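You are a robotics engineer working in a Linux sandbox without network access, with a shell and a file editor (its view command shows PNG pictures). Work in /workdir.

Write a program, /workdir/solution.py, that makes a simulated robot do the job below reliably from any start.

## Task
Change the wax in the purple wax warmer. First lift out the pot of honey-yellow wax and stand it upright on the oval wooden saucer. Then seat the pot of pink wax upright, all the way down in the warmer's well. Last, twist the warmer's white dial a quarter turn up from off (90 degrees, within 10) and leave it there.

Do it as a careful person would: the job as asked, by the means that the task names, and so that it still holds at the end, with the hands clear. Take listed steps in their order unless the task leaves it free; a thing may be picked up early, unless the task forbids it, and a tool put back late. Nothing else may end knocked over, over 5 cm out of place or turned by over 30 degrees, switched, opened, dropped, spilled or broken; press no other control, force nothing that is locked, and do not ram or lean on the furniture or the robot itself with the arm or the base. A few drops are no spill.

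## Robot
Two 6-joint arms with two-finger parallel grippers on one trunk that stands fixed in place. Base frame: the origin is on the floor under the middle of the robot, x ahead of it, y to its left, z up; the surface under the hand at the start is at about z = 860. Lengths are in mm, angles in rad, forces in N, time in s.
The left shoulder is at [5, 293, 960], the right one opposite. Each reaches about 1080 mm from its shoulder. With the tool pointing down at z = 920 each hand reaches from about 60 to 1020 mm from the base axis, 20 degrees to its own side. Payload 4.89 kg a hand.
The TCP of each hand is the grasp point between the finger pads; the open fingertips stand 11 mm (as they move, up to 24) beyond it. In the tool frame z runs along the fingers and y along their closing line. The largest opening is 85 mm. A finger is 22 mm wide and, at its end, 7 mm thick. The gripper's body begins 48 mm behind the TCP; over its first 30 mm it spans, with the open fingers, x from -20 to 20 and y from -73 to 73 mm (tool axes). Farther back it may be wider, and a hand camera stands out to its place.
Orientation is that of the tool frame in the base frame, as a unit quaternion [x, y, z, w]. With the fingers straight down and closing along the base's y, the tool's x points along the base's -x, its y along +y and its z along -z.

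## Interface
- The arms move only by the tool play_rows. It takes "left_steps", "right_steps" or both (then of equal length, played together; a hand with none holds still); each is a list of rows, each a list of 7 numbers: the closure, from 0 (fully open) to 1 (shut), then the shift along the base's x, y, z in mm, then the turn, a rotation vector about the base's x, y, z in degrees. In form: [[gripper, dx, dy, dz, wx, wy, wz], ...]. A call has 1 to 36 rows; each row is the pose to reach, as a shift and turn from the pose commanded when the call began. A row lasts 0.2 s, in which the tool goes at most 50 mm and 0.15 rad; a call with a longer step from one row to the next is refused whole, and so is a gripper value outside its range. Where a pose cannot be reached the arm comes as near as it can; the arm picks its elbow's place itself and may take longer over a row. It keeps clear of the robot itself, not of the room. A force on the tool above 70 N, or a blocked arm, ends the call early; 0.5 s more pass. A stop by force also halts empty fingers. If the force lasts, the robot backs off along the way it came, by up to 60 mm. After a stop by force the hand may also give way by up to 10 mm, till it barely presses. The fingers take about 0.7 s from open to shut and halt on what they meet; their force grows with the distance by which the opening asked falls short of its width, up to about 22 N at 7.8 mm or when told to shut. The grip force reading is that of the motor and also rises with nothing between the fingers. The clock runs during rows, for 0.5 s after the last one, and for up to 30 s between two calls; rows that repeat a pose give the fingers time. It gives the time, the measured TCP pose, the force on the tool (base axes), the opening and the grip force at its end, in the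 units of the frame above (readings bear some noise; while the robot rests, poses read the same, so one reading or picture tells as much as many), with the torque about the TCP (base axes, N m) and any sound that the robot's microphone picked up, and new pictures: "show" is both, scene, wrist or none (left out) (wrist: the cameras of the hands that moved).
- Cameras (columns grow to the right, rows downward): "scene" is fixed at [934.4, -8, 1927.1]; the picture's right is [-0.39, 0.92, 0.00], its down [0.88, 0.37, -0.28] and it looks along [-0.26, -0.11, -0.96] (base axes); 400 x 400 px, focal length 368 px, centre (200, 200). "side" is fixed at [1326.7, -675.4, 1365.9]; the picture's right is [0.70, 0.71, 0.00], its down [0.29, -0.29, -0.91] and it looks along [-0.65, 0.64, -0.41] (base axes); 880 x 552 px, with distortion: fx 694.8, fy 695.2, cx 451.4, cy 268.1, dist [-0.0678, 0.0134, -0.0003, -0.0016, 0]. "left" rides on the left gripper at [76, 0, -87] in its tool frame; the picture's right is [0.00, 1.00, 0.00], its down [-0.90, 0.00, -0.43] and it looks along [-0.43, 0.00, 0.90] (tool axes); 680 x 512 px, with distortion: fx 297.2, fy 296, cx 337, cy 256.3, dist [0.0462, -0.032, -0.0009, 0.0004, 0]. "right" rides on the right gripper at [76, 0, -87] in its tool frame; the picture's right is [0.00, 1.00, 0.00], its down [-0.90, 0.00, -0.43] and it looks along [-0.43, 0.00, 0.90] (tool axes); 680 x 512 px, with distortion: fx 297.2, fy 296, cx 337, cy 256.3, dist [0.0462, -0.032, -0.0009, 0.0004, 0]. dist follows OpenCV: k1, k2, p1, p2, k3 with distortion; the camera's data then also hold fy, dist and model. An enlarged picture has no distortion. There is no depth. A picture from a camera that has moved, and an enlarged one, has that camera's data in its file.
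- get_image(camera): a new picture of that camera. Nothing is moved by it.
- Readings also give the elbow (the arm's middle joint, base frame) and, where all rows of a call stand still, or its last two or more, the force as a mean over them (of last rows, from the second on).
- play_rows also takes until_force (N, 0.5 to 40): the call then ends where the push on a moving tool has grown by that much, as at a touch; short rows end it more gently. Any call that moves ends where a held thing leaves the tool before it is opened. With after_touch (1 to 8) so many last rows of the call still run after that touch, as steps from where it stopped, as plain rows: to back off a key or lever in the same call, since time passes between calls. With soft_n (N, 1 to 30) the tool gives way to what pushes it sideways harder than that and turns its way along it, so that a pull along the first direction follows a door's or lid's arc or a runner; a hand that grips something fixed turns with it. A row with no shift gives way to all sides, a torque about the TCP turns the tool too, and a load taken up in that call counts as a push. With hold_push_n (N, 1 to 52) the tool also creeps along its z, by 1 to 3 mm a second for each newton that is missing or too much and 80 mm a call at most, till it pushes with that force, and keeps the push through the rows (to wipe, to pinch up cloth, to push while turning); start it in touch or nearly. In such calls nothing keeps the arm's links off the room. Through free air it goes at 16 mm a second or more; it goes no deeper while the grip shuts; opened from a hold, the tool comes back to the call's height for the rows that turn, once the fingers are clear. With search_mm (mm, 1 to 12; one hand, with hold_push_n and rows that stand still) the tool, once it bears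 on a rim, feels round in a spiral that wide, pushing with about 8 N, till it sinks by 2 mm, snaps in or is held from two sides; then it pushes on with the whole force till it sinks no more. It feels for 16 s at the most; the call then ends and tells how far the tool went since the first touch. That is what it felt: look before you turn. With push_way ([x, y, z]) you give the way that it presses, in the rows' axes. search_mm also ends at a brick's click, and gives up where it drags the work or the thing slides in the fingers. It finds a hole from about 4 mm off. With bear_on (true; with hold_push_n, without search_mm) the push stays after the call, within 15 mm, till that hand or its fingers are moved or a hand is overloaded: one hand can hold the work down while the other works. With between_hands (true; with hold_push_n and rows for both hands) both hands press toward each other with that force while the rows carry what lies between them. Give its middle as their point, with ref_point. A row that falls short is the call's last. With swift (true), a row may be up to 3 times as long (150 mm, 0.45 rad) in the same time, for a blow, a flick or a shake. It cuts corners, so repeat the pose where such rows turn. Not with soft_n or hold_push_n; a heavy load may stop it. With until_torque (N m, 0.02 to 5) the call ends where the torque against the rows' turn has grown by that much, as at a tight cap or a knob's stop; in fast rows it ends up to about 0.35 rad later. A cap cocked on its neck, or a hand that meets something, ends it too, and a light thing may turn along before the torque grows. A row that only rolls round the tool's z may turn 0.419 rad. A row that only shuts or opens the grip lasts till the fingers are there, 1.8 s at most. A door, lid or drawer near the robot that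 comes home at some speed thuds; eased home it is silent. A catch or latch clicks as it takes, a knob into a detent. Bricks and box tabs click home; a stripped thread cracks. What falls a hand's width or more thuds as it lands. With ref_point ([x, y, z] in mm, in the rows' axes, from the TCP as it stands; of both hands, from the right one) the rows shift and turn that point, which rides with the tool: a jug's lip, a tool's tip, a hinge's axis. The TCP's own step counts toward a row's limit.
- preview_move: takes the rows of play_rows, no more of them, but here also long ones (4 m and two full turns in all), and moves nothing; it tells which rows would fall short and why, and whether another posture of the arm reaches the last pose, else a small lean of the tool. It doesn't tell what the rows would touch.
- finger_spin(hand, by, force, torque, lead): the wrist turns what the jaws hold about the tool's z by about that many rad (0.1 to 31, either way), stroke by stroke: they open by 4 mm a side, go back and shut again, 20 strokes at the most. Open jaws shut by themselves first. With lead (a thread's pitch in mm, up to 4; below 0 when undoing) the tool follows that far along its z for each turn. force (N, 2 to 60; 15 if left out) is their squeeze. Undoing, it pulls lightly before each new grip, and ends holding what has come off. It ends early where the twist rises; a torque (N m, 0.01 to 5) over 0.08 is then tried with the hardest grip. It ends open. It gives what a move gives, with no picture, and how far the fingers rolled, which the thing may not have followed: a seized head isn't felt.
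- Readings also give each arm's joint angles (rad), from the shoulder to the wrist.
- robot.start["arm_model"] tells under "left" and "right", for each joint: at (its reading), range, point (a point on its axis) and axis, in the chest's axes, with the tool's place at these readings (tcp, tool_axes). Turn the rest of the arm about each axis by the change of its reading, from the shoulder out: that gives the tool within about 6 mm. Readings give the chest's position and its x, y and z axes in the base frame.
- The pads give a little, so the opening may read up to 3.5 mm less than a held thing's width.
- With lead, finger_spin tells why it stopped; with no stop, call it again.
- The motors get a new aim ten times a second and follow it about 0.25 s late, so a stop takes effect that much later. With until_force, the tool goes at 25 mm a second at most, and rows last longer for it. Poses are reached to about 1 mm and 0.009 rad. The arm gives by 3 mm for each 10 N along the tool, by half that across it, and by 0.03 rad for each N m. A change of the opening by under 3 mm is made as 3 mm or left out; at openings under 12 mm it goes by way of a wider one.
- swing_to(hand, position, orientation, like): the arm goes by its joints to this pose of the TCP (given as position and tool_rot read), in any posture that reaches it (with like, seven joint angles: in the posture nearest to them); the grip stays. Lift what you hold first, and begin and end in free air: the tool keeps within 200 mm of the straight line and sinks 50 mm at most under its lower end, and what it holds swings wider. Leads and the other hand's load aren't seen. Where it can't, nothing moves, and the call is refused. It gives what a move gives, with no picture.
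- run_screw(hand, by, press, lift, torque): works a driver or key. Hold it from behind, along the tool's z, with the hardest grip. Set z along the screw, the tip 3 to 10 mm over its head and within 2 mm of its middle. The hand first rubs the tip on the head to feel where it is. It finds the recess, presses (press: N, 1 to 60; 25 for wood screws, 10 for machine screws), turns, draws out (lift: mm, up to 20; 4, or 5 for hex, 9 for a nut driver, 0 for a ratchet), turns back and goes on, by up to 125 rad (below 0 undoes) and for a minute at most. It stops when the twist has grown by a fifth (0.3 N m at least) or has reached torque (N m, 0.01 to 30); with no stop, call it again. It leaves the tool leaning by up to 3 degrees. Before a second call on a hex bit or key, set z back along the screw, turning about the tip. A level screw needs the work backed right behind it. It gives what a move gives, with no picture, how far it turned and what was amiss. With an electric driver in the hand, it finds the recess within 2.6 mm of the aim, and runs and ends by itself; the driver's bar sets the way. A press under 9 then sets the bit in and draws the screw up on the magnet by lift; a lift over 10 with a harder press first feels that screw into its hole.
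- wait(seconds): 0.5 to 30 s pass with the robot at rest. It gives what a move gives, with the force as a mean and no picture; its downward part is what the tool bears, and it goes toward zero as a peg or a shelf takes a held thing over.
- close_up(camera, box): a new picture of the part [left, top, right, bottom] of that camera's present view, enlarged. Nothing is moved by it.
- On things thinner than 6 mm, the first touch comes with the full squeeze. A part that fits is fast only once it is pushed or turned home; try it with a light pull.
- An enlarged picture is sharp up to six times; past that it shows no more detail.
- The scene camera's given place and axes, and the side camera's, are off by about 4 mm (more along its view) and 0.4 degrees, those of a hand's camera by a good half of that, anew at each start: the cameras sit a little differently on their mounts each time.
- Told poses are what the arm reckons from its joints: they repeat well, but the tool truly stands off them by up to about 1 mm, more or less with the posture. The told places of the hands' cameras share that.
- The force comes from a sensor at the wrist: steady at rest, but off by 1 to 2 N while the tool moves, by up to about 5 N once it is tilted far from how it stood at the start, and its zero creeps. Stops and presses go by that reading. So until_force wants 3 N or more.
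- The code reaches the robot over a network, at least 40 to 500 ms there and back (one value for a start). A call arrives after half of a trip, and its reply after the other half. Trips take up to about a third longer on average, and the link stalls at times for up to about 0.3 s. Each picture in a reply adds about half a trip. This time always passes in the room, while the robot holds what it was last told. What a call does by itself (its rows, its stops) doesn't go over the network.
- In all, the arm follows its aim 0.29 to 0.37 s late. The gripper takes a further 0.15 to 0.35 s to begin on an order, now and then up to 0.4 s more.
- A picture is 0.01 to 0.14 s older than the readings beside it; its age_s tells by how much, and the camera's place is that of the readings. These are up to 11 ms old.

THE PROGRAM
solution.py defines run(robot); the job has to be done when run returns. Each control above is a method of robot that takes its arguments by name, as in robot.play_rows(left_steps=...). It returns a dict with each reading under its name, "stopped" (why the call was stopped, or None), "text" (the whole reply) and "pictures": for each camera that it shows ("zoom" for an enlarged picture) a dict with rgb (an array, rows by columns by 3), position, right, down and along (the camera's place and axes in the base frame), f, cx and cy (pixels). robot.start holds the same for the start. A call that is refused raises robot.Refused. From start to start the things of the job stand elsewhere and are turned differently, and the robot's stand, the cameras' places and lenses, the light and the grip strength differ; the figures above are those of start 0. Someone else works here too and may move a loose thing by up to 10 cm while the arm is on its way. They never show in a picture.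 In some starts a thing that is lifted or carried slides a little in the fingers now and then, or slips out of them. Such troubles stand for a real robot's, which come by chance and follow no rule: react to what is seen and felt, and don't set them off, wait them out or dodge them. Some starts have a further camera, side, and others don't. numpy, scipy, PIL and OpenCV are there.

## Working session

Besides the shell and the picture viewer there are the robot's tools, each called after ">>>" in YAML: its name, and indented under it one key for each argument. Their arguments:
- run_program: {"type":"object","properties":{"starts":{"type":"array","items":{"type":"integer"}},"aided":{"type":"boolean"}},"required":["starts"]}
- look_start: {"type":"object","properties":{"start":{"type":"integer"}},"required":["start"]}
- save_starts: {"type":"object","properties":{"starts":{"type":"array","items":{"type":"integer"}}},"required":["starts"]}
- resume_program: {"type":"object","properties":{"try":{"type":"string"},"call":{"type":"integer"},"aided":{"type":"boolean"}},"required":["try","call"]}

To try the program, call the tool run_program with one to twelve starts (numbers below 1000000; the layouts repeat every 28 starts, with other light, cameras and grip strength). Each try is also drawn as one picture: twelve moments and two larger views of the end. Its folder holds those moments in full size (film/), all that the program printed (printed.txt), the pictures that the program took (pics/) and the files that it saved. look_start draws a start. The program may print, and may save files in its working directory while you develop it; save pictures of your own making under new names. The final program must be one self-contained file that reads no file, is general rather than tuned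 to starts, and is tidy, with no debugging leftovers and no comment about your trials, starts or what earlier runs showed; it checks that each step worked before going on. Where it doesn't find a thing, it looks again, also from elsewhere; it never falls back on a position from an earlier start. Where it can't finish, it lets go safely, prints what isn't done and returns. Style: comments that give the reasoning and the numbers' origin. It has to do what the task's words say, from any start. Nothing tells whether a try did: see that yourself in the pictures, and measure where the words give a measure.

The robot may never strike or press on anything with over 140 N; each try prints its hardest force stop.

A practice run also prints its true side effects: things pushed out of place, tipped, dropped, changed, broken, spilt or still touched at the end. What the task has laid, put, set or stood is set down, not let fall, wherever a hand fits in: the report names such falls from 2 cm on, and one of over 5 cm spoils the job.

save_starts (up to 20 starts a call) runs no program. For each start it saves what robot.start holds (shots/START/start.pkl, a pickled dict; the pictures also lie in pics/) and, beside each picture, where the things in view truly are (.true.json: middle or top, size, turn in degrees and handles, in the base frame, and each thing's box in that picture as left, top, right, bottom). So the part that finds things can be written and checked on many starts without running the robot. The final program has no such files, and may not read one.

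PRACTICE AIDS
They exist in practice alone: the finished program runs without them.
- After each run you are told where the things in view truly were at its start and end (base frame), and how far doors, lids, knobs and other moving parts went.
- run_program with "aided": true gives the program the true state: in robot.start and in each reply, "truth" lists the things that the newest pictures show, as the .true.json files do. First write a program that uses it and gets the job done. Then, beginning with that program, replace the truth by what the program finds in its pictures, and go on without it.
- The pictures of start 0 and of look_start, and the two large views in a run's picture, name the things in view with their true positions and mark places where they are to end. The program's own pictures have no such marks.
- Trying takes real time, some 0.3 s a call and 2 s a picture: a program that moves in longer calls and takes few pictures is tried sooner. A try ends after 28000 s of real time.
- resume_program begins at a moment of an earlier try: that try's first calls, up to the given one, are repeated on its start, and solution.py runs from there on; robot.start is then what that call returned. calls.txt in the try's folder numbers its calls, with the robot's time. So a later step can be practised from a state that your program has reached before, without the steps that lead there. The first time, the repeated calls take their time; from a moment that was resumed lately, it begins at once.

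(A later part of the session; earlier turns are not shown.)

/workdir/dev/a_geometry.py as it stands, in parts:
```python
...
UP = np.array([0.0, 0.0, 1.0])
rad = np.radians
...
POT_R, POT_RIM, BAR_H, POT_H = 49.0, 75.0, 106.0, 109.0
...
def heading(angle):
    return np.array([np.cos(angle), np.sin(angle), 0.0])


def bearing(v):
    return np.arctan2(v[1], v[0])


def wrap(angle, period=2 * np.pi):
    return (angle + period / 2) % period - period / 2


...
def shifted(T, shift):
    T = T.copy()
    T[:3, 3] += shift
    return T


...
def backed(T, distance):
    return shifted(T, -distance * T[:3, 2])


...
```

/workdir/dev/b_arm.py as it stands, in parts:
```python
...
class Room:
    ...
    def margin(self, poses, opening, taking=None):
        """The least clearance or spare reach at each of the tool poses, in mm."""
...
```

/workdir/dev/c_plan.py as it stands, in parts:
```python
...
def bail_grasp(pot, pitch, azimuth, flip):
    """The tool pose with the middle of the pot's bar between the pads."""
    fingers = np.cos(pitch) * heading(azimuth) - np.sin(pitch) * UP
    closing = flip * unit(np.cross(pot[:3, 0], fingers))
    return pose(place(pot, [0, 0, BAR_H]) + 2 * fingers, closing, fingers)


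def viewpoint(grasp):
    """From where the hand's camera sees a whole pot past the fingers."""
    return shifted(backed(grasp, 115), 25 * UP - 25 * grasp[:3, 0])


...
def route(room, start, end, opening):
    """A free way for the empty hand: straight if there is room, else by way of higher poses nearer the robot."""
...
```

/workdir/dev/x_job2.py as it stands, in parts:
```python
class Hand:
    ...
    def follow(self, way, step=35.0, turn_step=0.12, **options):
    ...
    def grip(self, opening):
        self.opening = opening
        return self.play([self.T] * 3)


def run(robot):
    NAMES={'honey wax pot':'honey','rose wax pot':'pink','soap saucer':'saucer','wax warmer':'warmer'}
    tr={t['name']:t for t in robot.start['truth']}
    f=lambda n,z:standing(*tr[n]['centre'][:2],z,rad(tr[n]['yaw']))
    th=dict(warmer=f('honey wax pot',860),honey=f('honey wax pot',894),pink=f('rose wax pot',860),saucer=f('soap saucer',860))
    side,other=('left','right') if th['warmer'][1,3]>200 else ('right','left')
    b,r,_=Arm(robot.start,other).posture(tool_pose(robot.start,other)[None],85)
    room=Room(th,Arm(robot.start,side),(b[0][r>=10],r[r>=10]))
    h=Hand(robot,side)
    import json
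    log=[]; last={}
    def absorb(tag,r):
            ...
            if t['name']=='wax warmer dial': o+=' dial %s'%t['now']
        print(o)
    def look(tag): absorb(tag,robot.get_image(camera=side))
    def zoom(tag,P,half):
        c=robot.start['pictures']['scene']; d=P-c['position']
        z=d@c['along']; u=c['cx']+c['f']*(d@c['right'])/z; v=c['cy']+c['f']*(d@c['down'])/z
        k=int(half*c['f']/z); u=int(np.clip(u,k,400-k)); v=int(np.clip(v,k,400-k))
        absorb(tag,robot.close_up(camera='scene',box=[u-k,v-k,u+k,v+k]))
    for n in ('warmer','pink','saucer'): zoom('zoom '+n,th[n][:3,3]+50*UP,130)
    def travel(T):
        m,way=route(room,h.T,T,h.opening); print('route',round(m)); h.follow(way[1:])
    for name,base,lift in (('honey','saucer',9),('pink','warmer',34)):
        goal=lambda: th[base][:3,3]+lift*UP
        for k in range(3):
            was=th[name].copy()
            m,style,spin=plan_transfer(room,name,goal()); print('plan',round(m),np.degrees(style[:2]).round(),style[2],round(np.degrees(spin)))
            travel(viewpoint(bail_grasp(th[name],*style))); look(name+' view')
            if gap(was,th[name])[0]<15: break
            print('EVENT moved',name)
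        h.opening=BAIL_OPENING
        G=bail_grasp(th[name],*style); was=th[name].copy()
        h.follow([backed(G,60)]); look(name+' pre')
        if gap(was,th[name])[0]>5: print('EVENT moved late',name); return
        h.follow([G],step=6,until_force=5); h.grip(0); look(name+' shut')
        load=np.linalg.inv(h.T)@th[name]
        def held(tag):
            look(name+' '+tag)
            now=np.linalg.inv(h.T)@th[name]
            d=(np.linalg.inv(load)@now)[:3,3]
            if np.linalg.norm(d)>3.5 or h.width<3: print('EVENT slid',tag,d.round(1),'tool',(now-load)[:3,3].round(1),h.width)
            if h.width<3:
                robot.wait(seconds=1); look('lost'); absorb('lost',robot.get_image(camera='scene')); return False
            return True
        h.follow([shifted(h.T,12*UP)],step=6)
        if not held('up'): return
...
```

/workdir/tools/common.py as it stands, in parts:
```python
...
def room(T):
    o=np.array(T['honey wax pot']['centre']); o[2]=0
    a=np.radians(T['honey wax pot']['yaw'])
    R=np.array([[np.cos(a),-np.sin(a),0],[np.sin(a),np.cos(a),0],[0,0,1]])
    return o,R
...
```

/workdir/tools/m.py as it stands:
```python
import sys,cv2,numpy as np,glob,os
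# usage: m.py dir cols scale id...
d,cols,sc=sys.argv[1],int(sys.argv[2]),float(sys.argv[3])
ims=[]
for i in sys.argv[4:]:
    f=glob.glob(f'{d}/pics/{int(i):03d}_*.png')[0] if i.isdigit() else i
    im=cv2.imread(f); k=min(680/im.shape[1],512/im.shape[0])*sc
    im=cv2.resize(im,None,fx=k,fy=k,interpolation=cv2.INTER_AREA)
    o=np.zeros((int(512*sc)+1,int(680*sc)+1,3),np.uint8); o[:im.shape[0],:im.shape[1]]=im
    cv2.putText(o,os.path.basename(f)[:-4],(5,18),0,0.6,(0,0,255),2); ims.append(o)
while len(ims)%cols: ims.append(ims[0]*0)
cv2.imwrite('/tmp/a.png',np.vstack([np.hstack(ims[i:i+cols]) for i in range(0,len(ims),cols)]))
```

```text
truly, at the start (base frame, mm): honey wax pot middle [1032.0, -113.0, 948.0], turned -45.0 degrees; soap saucer middle [776.0, -450.0, 864.0], turned 146.0 degrees; rose wax pot middle [649.0, -187.0, 915.0], turned 121.0 degrees; wax warmer dial middle [966.0, -180.0, 898.0], turned to 0.0 degrees (shut 0.0, open 180.0); skin care fridge door middle [620.0, 138.0, 991.0], turned to 0.0 degrees (shut 0.0, open 110.0); jade face stone middle [535.0, 61.0, 864.0], turned -30.0 degrees; clay mask jar cap middle [601.0, -7.0, 902.0], turned -45.0 degrees; clay mask jar middle [601.0, -7.0, 882.0], turned -45.0 degrees; skin care fridge middle [704.0, 223.0, 995.0], turned -45.0 degrees
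truly, at the end (base frame, mm): honey wax pot middle [777.0, -448.0, 923.0], turned -44.0 degrees; soap saucer middle [776.0, -450.0, 864.0], turned 146.0 degrees; rose wax pot middle [1033.0, -114.0, 949.0], turned 120.0 degrees; wax warmer well top [1031.0, -113.0, 894.0], turned -45.0 degrees; wax warmer dial middle [964.0, -179.0, 898.0], turned to 90.5 degrees (shut 0.0, open 180.0); press-on nail middle [964.0, -337.0, 875.0], turned -51.0 degrees; press-on nail middle [973.0, -349.0, 875.0], turned -51.0 degrees; press-on nail middle [983.0, -361.0, 875.0], turned -51.0 degrees; press-on nail set middle [983.0, -361.0, 867.0], turned -51.0 degrees; press-on nail middle [992.0, -372.0, 875.0], turned -51.0 degrees; press-on nail middle [1002.0, -384.0, 875.0], turned -51.0 degrees; wax warmer middle [1028.0, -117.0, 909.0], turned -45.0 degrees; press-on nail middle [1032.0, -411.0, 875.0], turned -43.0 degrees; press-on nail middle [1043.0, -421.0, 875.0], turned -43.0 degrees; press-on nail middle [1054.0, -431.0, 875.0], turned -43.0 degrees; press-on nail set middle [1054.0, -431.0, 867.0], turned -43.0 degrees
truly, parts that move: wax warmer dial turns from 0 (shut) to 180 (open) degrees: 0 at the start, 0 to 90.5 on the way, 90.5 at the end; skin care fridge door turns from 0 (shut) to 110 (open) degrees: 0 at the start, 0 to 0 on the way, 0 at the end; facial steamer nozzle turns from -25 (shut) to 20 (open) degrees: 0.2 at the start, 0.2 to 0.2 on the way, 0.2 at the end; facial steamer switch turns from -11 (shut) to 11 (open) degrees: -11 at the start, -11 to -11 on the way, -11 at the end; make-up chest top drawer slides from 0 (shut) to 540 (open) mm: 0 at the start, 0 to 0 on the way, 0 at the end
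ial 0.0
EVENT slid over [  0.3 -10.6  -9.8] tool [-2.1  0.  14.3] 5.6
  t 75.4 n4 pos [1024.1 -119.7 1087.7] err 0.5 0.000 w 6.0 F [ 0.8 -1.8 -5. ] 
pink low pink [1033.0, -113.0, 1026.0] y118 t3 dial 0.0
EVENT slid low [  0.3 -11.6 -11.9] tool [-2.4  1.  16.4] 6.0
  t 77.8 n3 pos [1023.9 -120.9 1087.9] err 0.7 0.000 w 6.0 F [ 0.5 -2.2 -5.2] 
  t 83.9 n27 pos [1022.9 -120.8 1011.7] err 9.3 0.003 w 6.0 F [ 0.3 -2.5 -4.6] stopped in row 26 (right hand): the force on the tool changed by as much as was asked; the commanded pose now lies on the row's line, as far along as the tool got
pink down pink [1033.0, -114.0, 950.0] y118 t2 dial 0.0
EVENT slid down [ -0.1 -12.3 -11.9] tool [-2.   0.5 17. ] 6.0
  t 86.6 n3 pos [1023.1 -120.8 1011.8] err 0.2 0.003 w 26.0 F [ 0.3 -2.2 -2.2] 
  t 89.1 n7 pos [ 981.2 -137.6 1052.1] err 0.6 0.000 w 26.0 F [ 0.7 -2.2 -2.5] 
  t 91.2 n5 pos [ 932.5 -130.  1111.2] err 0.4 0.000 w 26.0 F [ 1.  -2.2 -2.5] 
pink released pink [1034.0, -114.0, 948.0] y120 t0 dial 0.0
stroke 27 [ 60. -22.]
route 56
  t 95.5 n12 pos [ 899.5 -198.6  978.7] err 0.5 0.006 w 46.1 F [ 0.8 -1.3 -1.2] 
dial far dial 0.0
  t 98.1 n4 pos [ 931.8 -192.5  935.1] err 0.5 0.004 w 46.1 F [ 0.2 -1.5 -1.3] 
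dial pre dial 0.0
  t 101.8 n10 pos [ 952.6 -188.   906. ] err 0.8 0.008 w 46.1 F [-0.3 -1.6 -1. ] 
  t 104.1 n3 pos [ 952.7 -188.7  906.3] err 0.8 0.003 w 24.4 F [ 0.5 -4.  -1.2] 
dial shut pink [1034.0, -114.0, 949.0] y120 t0 dial 0.0
  t 108.7 n14 pos [ 956.8 -193.4  906.4] err 0.8 0.007 w 24.4 F [-2.8 -2.3 -1.6] 
dial turned pink [1033.0, -114.0, 949.0] y120 t0 dial 45.0 warmer [1028.0, -117.0, 909.0] y-45 t0
  t 111.4 n3 pos [ 958.  -193.2  906.6] err 1.2 0.003 w 46.3 F [-0.1  0.1 -1.5] 
  t 113.7 n6 pos [ 953.5 -213.5  934.7] err 0.5 0.000 w 46.3 F [ 0.   0.1 -1.8] 
dial open dial 45.1
stroke 27 [ 60. -22.]
  t 117.5 n9 pos [ 931.4 -192.9  935.1] err 0.7 0.006 w 46.3 F [ 0.5 -1.9 -1.4] 
dial pre dial 45.1
  t 121.2 n10 pos [ 951.  -188.2  906.3] err 0.7 0.003 w 46.3 F [ 0.  -1.6 -1.2] 
  t 123.5 n3 pos [ 951.5 -188.7  906.4] err 0.7 0.002 w 24.4 F [ 2.  -3.1  0.3] 
dial shut dial 45.2
  t 128.1 n14 pos [ 955.5 -193.5  906.2] err 0.9 0.005 w 24.4 F [-2.9 -2.   0.4] 
dial turned dial 90.4
  t 131.4 n3 pos [ 955.5 -193.5  906.2] err 0.0 0.002 w 46.3 F [ 0.   0.5 -1.7] 
  t 133.7 n6 pos [ 951.6 -213.7  933.7] err 0.7 0.000 w 46.3 F [ 0.   0.3 -1.9] 
dial open dial 90.5
  t 136.5 n5 pos [ 940.  -272.5 1013.5] err 0.4 0.000 w 46.3 F [-0.2  0.2 -1.9] 
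end dial 90.5

start 22: the program ran to its end; ended at 69 s after 42 calls; force stops 0; side effects: none; picture: runs/005_start22/film.png
truly, at the start (base frame, mm): honey wax pot middle [1068.0, -148.0, 948.0], turned -45.0 degrees; soap saucer middle [503.0, -274.0, 864.0], turned -49.0 degrees; rose wax pot middle [709.0, -288.0, 915.0], turned -179.0 degrees; wax warmer well top [1068.0, -148.0, 894.0], turned -45.0 degrees; wax warmer dial middle [1001.0, -215.0, 898.0], turned to 0.0 degrees (shut 0.0, open 180.0); skin care fridge door middle [655.0, 103.0, 991.0], turned to 0.0 degrees (shut 0.0, open 110.0); jade face stone middle [570.0, 26.0, 864.0], turned -30.0 degrees; clay mask jar cap middle [636.0, -42.0, 902.0], turned -45.0 degrees
truly, at the end (base frame, mm): honey wax pot middle [504.0, -274.0, 924.0], turned -89.0 degrees; soap saucer middle [503.0, -274.0, 864.0], turned -49.0 degrees; rose wax pot middle [1082.0, -141.0, 991.0], turned -87.0 degrees; wax warmer dial middle [1003.0, -216.0, 898.0], turned to 0.0 degrees (shut 0.0, open 180.0); wax warmer middle [1065.0, -153.0, 909.0], turned -45.0 degrees; wax warmer plug middle [1215.0, -30.0, 1010.0], turned -45.0 degrees; lipstick middle [1102.0, -66.0, 1304.0], turned 0.0 degrees; nail polish bottle middle [1184.0, -95.0, 1290.0], turned 22.0 degrees; facial steamer nozzle middle [857.0, -49.0, 1044.0], turned to 0.2 degrees (shut -25.0, open 20.0); lipstick cap middle [1102.0, -66.0, 1321.0], turned 0.0 degrees; wax warmer cord middle [1178.0, -53.0, 894.0]; facial steamer plug middle [1087.0, 97.0, 1010.0], turned -45.0 degrees; nail polish bottle cap middle [1184.0, -95.0, 1321.0], turned 22.0 degrees; nail remover bottle middle [1073.0, -12.0, 1337.0], turned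 -40.0 degrees; night mask tube flip top middle [1055.0, 69.0, 1273.0], turned to -0.0 degrees (shut 0.0, open 150.0); facial steamer middle [912.0, 7.0, 935.0], turned -45.0 degrees
truly, parts that move: wax warmer dial turns from 0 (shut) to 180 (open) degrees: 0 at the start, 0 to 0 on the way, 0 at the end; skin care fridge door turns from 0 (shut) to 110 (open) degrees: 0 at the start, 0 to 0 on the way, 0 at the end; facial steamer nozzle turns from -25 (shut) to 20 (open) degrees: 0.2 at the start, 0.2 to 0.2 on the way, 0.2 at the end; facial steamer switch turns from -11 (shut) to 11 (open) degrees: -11 at the start, -11 to -11 on the way, -11 at the end; night mask tube flip top turns from 0 (shut) to 150 (open) degrees: -0 at the start, -0 to -0 on the way, -0 at the end; make-up chest top drawer slides from 0 (shut) to 540 (open) mm: 0 at the start, 0 to 0 on the way, 0 at the end
148.0, 950.0] y-44 t0 dial 0.0
  t 17.4 n5 pos [1069.7 -147.8 1010.7] err 0.5 0.000 w 5.5 F [-0.1 -2.8 -9.1] 
honey up honey [1068.0, -148.0, 962.0] y-44 t0 dial 0.0
  t 20.0 n7 pos [1069.  -147.4 1091.9] err 1.1 0.000 w 5.5 F [-1.1 -3.1 -9.8] 
honey lifted honey [1068.0, -148.0, 1043.0] y-44 t0 dial 0.0
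  t 27.2 n26 pos [ 504.3 -274.4 1091.1] err 1.0 0.002 w 5.5 F [ -1.4  -1.2 -10. ] 
honey over honey [504.0, -273.0, 1042.0] y-89 t0 dial 0.0
  t 29.0 n3 pos [ 503.3 -274.6 1091.6] err 0.9 0.000 w 5.5 F [-1.2 -1.5 -9.8] 
  t 31.2 n7 pos [ 502.  -276.3  995.1] err 0.8 0.000 w 5.5 F [ -0.4  -2.2 -10. ] 
honey low honey [502.0, -275.0, 946.0] y-89 t0 dial 0.0
  t 33.0 n3 pos [ 503.4 -275.3  994.7] err 0.6 0.000 w 5.5 F [ -0.7  -2.2 -10.1] 
  t 35.6 n11 pos [ 504.4 -274.3  972.5] err 8.3 0.000 w 5.5 F [-1.1 -1.7 -9.5] stopped in row 10 (right hand): the force on the tool changed by as much as was asked; the commanded pose now lies on the row's line, as far along as the tool got
honey down honey [503.0, -273.0, 924.0] y-89 t0 dial 0.0
  t 37.8 n3 pos [ 504.1 -274.3  973.4] err 0.9 0.002 w 25.5 F [-0.6 -2.3 -3.8] 
  t 40.0 n7 pos [ 461.6 -250.1 1006.7] err 1.2 0.002 w 26.0 F [-0.5 -2.  -7.3] 
  t 41.9 n5 pos [ 430.9 -203.6 1058.5] err 0.7 0.003 w 26.0 F [-0.5 -2.1 -7.2] 
honey released honey [504.0, -274.0, 924.0] y-89 t0 dial 0.0
plan 21 [ 35. -71.] -1 90
route 10
  t 48.4 n16 pos [ 702.9 -194.9 1059.5] err 0.6 0.003 w 26.0 F [-0.3 -0.8 -4.6] 
pink view dial 0.0
  t 50.6 n5 pos [ 693.2 -243.2  999.7] err 0.4 0.006 w 26.0 F [ 0.1  0.  -4.5] 
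pink pre dial 0.0
  t 54.4 n12 pos [ 709.5 -289.5  965.3] err 0.1 0.004 w 26.0 F [-0.6 -0.7 -4.8] 
  t 56.5 n3 pos [ 709.7 -289.7  964.8] err 0.6 0.000 w 5.5 F [-0.4 -0.6 -5. ] 
pink shut pink [709.0, -290.0, 915.0] y-178 t1 dial 0.0
  t 58.7 n5 pos [ 709.9 -289.9  977.2] err 0.5 0.000 w 5.5 F [-0.1 -0.8 -8.7] 
pink up pink [709.0, -290.0, 928.0] y-178 t1 dial 0.0
  t 61.5 n8 pos [ 709.7 -289.6 1091.7] err 0.4 0.002 w 6.0 F [ 0.3 -0.9 -5. ] 
pink lifted pink [709.0, -307.0, 1030.0] y-178 t1 dial 0.0
EVENT slid lifted [  0.6  17.3 -11.9] tool [ 5.6 -0.8 20.2] 6.0
  t 66.1 n18 pos [1066.3 -148.2 1092.1] err 0.9 0.008 w 0.0 F [-0.9 -2.5 -6.1] stopped in row 18 (right hand): the held thing left the tool; the commanded pose is now the measured one
pink over pink [1082.0, -141.0, 991.0] y-87 t32 dial 0.0 warmer [1065.0, -153.0, 909.0] y-45 t0
EVENT slid over [ -8.6  16.2 -51.2] tool [ 2.4 31.5 44.2] 0.0
lost dial 0.0
lost dial 0.0
```

```bash
cd /workdir; for s in 1 2 3 5 7 10 11 22; do echo "$s: $(grep -c EVENT runs/005_start$s/printed.txt) $(grep -c EXTRA runs/005_start$s/printed.txt)"; done; grep -B12 -A3 -m1 EVENT runs/005_start11/printed.txt | cut -c1-140; ls runs/005_start22/pics/*.png | xargs -n1 basename | tail -7 | tr '\n' ' '; python3 tools/m.py runs/005_start22 3 0.7 $(ls runs/005_start22/pics/*.png | tail -6)
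```

```text
1: 0 0
2: 0 0
3: 0 0
5: 0 0
7: 0 0
10: 0 0
11: 7 0
22: 2 0
honey view dial 0.0 warmer [1029.0, -117.0, 909.0] y-45 t0
  t 10.3 n5 pos [ 992.3 -131.3 1038. ] err 0.7 0.008 w 26.5 F [ 0.2 -2.6 -2.5] 
honey pre dial 0.0
  t 14.8 n13 pos [1032.9 -112.8 1000.2] err 2.1 0.005 w 26.5 F [-0.9 -3.5  0.5] 
  t 18.0 n3 pos [1033.5 -113.   998.3] err 2.0 0.003 w 5.6 F [-0.2 -2.4 -2.4] 
honey shut honey [1032.0, -113.0, 950.0] y-44 t0 dial 0.0
  t 21.6 n5 pos [1034.  -112.3 1010. ] err 0.9 0.000 w 5.6 F [ 0.2 -2.5 -5.8] 
honey up honey [1033.0, -113.0, 962.0] y-44 t0 dial 0.0
  t 24.7 n7 pos [1033.8 -112.4 1090.8] err 0.4 0.004 w 5.6 F [ 0.5 -2.1 -6. ] 
honey lifted honey [1033.0, -113.0, 1042.0] y-44 t0 dial 0.0
  t 30.3 n19 pos [ 777.7 -449.9 1090.7] err 0.2 0.006 w 5.6 F [ 0.5 -2.2 -5.9] 
honey over honey [778.0, -448.0, 1038.0] y-45 t2 dial 0.0
EVENT slid over [ 0.5  3.3 -4.4] tool [-1.   0.9  5.3] 5.6
  t 32.6 n3 pos [ 775.7 -452.3 1091.1] err 0.6 0.002 w 5.6 F [ 0.5 -2.1 -6.1] 
  t 35.1 n7 pos [ 773.6 -454.   998.3] err 0.4 0.000 w 5.6 F [ 0.5 -2.2 -5.4] 
honey low honey [775.0, -452.0, 945.0] y-45 t2 dial 0.0
037_right.png 041_right.png 043_right.png 046_right.png 048_right.png 051_right.png 052_scene.png 
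```

View /tmp/a.png

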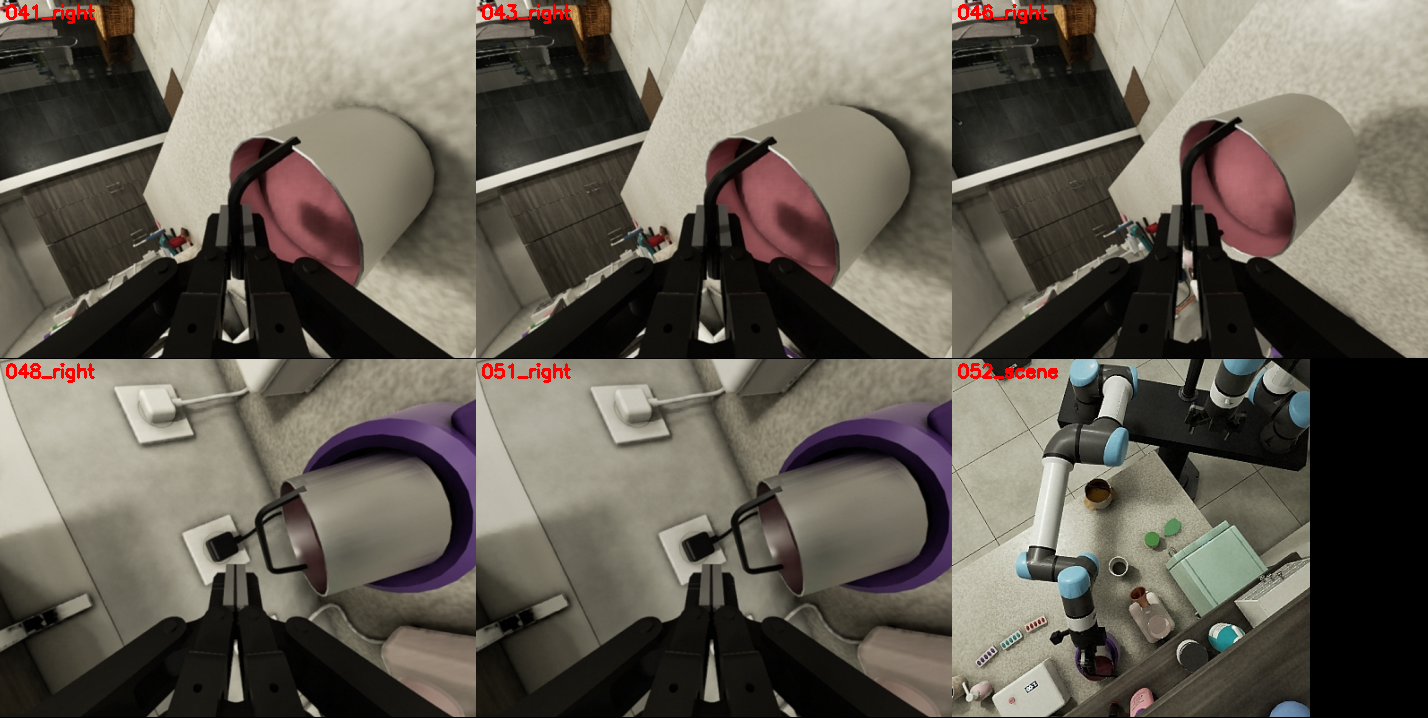

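```bash
cd /workdir/dev; python3 - <<'E'
s=open('x_job2.py').read()
s=s.replace("def run(robot):\n","def run(robot):\n    global print\n    f_=open('out.txt','w',buffering=1); import builtins; print=lambda *a: builtins.print(*a,file=f_)\n")
head=s[:s.index("    for n in ('warmer','pink','saucer'): zoom")]
body='''
    def travel(T):
        m,way=route(room,h.T,T,h.opening); h.follow(way[1:])
    name='pink'; look('x')
    for rnd,pitch in enumerate((38,38,55,38,55,38,38,38)):
        pot=th[name]; out=bearing(pot[:3,3]-room.arm.shoulder)
        az=out+np.clip(wrap(bearing(pot[:3,0])+np.pi/2-out,np.pi),-0.6,0.6)
        G=max((bail_grasp(pot,rad(pitch),az,f) for f in (1,-1)),key=lambda G:room.margin([G,viewpoint(G)],20,name).min())
        G=backed(G,-7)
        h.opening=22
        travel(backed(G,70)); h.follow([G],step=6,until_force=5); h.grip(0); look('shut'); home=th[name].copy()
        bar=lambda: (np.linalg.inv(h.T)@th[name]@[0,0,BAR_H,1])[:3].round(1)
        print('ROUND',rnd,pitch,bar(),h.reply['time_s'])
        T0=h.T.copy(); lost=False
        for k in range(12):
            h.follow([shifted(T0,(25 if rnd%2 else 45)*UP+(k%2)*-50*heading(out))],step=25); look('k')
            print('BAR %.1f'%h.reply['time_s'],bar(),h.width,h.reply['stopped'] or '')
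            if h.width<3: lost=True; break
            if bar()[2]>12: break
        if not lost:
            h.follow([shifted(h.T,np.r_[(home-th[name])[:2,3],0])])
            h.follow([shifted(h.T,(home[2,3]-th[name][2,3]-8)*UP)],step=4,until_force=4)
        h.grip(22); h.follow([backed(h.T,70)]); look('released')
        if last[name][2]>10: print('TIPPED'); return
'''
open('x_job3.py','w').write(head+body)
E
cat a_geometry.py b_arm.py c_plan.py x_job3.py > ../solution.py
```

```text
(no output)
```

>>> run_program:
  starts: [11,22]
  aided: true

```text
start 11: the program ran to its end; ended at 391 s after 245 calls; force stops 0; side effects: none; picture: runs/006_start11/film.png
truly, at the start (base frame, mm): honey wax pot middle [1032.0, -113.0, 948.0], turned -45.0 degrees; soap saucer middle [776.0, -450.0, 864.0], turned 146.0 degrees; rose wax pot middle [649.0, -187.0, 915.0], turned 121.0 degrees; wax warmer dial middle [966.0, -180.0, 898.0], turned to 0.0 degrees (shut 0.0, open 180.0); skin care fridge door middle [620.0, 138.0, 991.0], turned to 0.0 degrees (shut 0.0, open 110.0); jade face stone middle [535.0, 61.0, 864.0], turned -30.0 degrees; clay mask jar cap middle [601.0, -7.0, 902.0], turned -45.0 degrees; clay mask jar middle [601.0, -7.0, 882.0], turned -45.0 degrees; skin care fridge middle [704.0, 223.0, 995.0], turned -45.0 degrees
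truly, at the end (base frame, mm): honey wax pot middle [1032.0, -113.0, 948.0], turned -45.0 degrees; soap saucer middle [776.0, -450.0, 864.0], turned 146.0 degrees; rose wax pot middle [661.0, -176.0, 915.0], turned 114.0 degrees; wax warmer dial middle [966.0, -180.0, 898.0], turned to 0.0 degrees (shut 0.0, open 180.0); filling cup middle [728.0, -106.0, 903.0], turned -45.0 degrees; clay mask jar cap middle [601.0, -7.0, 902.0], turned -45.0 degrees; clay mask jar middle [601.0, -7.0, 882.0], turned -45.0 degrees; facial steamer nozzle middle [821.0, -13.0, 1044.0], turned to 0.2 degrees (shut -25.0, open 20.0); facial steamer switch middle [798.0, 9.0, 902.0], turned to -11.0 degrees (shut -11.0, open 11.0); jade face stone middle [535.0, 61.0, 864.0], turned -30.0 degrees; make-up chest top drawer middle [648.0, -60.0, 729.0], slid to 0.0 (shut 0.0, open 540.0); skin care fridge door middle [620.0, 138.0, 991.0], turned to 0.0 degrees (shut 0.0, open 110.0); facial steamer middle [877.0, 42.0, 935.0], turned -45.0 degrees; eye gel jar cap middle [672.0, 247.0, 1026.0], turned -45.0 degrees; press-on nail middle [964.0, -337.0, 875.0], turned -51.0 degrees; press-on nail middle [973.0, -349.0, 875.0], turned -51.0 degrees
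truly, parts that move: wax warmer dial turns from 0 (shut) to 180 (open) degrees: 0 at the start, 0 to 0 on the way, 0 at the end; skin care fridge door turns from 0 (shut) to 110 (open) degrees: 0 at the start, 0 to 0 on the way, 0 at the end; facial steamer nozzle turns from -25 (shut) to 20 (open) degrees: 0.2 at the start, 0.2 to 0.2 on the way, 0.2 at the end; facial steamer switch turns from -11 (shut) to 11 (open) degrees: -11 at the start, -11 to -11 on the way, -11 at the end; make-up chest top drawer slides from 0 (shut) to 540 (open) mm: 0 at the start, 0 to 0 on the way, 0 at the end

start 22: the program ran to its end; ended at 291 s after 225 calls; force stops 0; side effects: none; picture: runs/006_start22/film.png
truly, at the start (base frame, mm): honey wax pot middle [1068.0, -148.0, 948.0], turned -45.0 degrees; soap saucer middle [503.0, -274.0, 864.0], turned -49.0 degrees; rose wax pot middle [709.0, -288.0, 915.0], turned -179.0 degrees; wax warmer well top [1068.0, -148.0, 894.0], turned -45.0 degrees; wax warmer dial middle [1001.0, -215.0, 898.0], turned to 0.0 degrees (shut 0.0, open 180.0); skin care fridge door middle [655.0, 103.0, 991.0], turned to 0.0 degrees (shut 0.0, open 110.0); jade face stone middle [570.0, 26.0, 864.0], turned -30.0 degrees; clay mask jar cap middle [636.0, -42.0, 902.0], turned -45.0 degrees
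truly, at the end (base frame, mm): honey wax pot middle [1068.0, -148.0, 948.0], turned -45.0 degrees; soap saucer middle [503.0, -274.0, 864.0], turned -49.0 degrees; rose wax pot middle [710.0, -279.0, 915.0], turned -166.0 degrees; wax warmer well top [1068.0, -148.0, 894.0], turned -45.0 degrees; wax warmer dial middle [1001.0, -215.0, 898.0], turned to 0.0 degrees (shut 0.0, open 180.0); filling cup middle [764.0, -141.0, 903.0], turned -45.0 degrees; clay mask jar cap middle [636.0, -42.0, 902.0], turned -45.0 degrees; clay mask jar middle [636.0, -42.0, 882.0], turned -45.0 degrees; facial steamer nozzle middle [857.0, -49.0, 1044.0], turned to 0.2 degrees (shut -25.0, open 20.0); facial steamer switch middle [833.0, -26.0, 902.0], turned to -11.0 degrees (shut -11.0, open 11.0); make-up chest top drawer middle [683.0, -95.0, 729.0], slid to 0.0 (shut 0.0, open 540.0); jade face stone middle [570.0, 26.0, 864.0], turned -30.0 degrees; skin care fridge door middle [655.0, 103.0, 991.0], turned to 0.0 degrees (shut 0.0, open 110.0); facial steamer middle [912.0, 7.0, 935.0], turned -45.0 degrees; press-on nail middle [999.0, -373.0, 875.0], turned -51.0 degrees; press-on nail middle [1009.0, -384.0, 875.0], turned -51.0 degrees
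truly, parts that move: wax warmer dial turns from 0 (shut) to 180 (open) degrees: 0 at the start, 0 to 0 on the way, 0 at the end; skin care fridge door turns from 0 (shut) to 110 (open) degrees: 0 at the start, 0 to 0 on the way, 0 at the end; facial steamer nozzle turns from -25 (shut) to 20 (open) degrees: 0.2 at the start, 0.2 to 0.2 on the way, 0.2 at the end; facial steamer switch turns from -11 (shut) to 11 (open) degrees: -11 at the start, -11 to -11 on the way, -11 at the end; make-up chest top drawer slides from 0 (shut) to 540 (open) mm: 0 at the start, 0 to 0 on the way, 0 at the end
```

```bash
cd /workdir; for s in 11 22; do echo == $s; grep -E "^(BAR|ROUND|TIPPED)" runs/006_start$s/out.txt | python3 -c "
import sys,re
o=''
for l in sys.stdin:
    n=re.findall(r'-?\d+\.?\d*',l)
    if l.startswith('ROUND'): print(o); o='p%s t%s z0 %s: '%(n[1],n[5],n[4])
    elif l.startswith('BAR'): o+=' %.0f'%float(n[3])+('!' if float(n[4])<3 else '')
    else: o+=l
print(o)"; done; grep "^k pink" runs/006_start22/out.txt | awk '{print $6,$7}' | uniq -c | tr '\n' ' ' | cut -c1-600
```

```text
== 11

p38 t12.7 z0 -4.2:  -4 -5 -4 -5 -4 -4 -4 -4 -5 -4 -4 -5
p38 t63.9 z0 -2.4:  -2 -2 -1 -2 -3 -2 -2 -2 -2 -3 -2 -2
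p55 t115.4 z0 -2.9:  -2 -2 -2 -2 -2 -3 -3 -2 -2 -2 -2 -3
p38 t168.7 z0 -4.7:  -5 -6 -6 -5 -5 -4 -5 -5 -4 -5 -5 -5
p55 t220.1 z0 -3.1:  -3 -2 -3 -2 -2 -2 -3 -3 -3 -2 -2 -2
p38 t272.7 z0 -4.4:  -5 -5 -5 -4 -4 -5 -5 -4 -4 -4 -5 -4
p38 t322.8 z0 -4.:  -4 17
p38 t348.4 z0 -4.6:  -5 -0 0 0 0 6 6 6 6 7 6 6
== 22

p38 t9.2 z0 -2.3:  0 0 -0 -0 0 -0 -0 -0 -0 0 -0 0
p38 t51.5 z0 -1.:  -0 -1 -1 -0 -1 -0 0 -1 -0 -1 -0 -1
p55 t92.5 z0 -1.5:  -2 -2 -2 -1 -1 -2 -1 -1 -2 -1 -1 -1
p38 t134.2 z0 -4.6:  -4 -4 -5 -4 -4 -4 -4 -4 27!
p55 t166.2 z0 -2.:  -2 -2 -1 -1 -2 -2 30!
p38 t194.3 z0 -2.4:  -2 -2 -2 -2 -2 -1 -1 -2 -2 -2 -2 -2
p38 t235.5 z0 -2.8:  -3 -3 8!
p38 t256.1 z0 -4.:  -4 -4 -4 -4 -4 -4 -4 -4 -5 -4 -1 -2
     10 y179 t2       1 y179 t1       1 y179 t2      24 y179 t0       5 y178 t0       1 y178 t1       2 y178 t0       7 y-165 t0       2 y-168 t0       2 y-169 t0       1 y-168 t0       1 y-169 t0       1 y-168 t0       2 y-169 t0       1 y-168 t0       2 y-169 t0       3 y-168 t0       1 y-167 t0       6 y-166 t0       1 y-166 t1       3 y-166 t0       2 y-165 t3 
```

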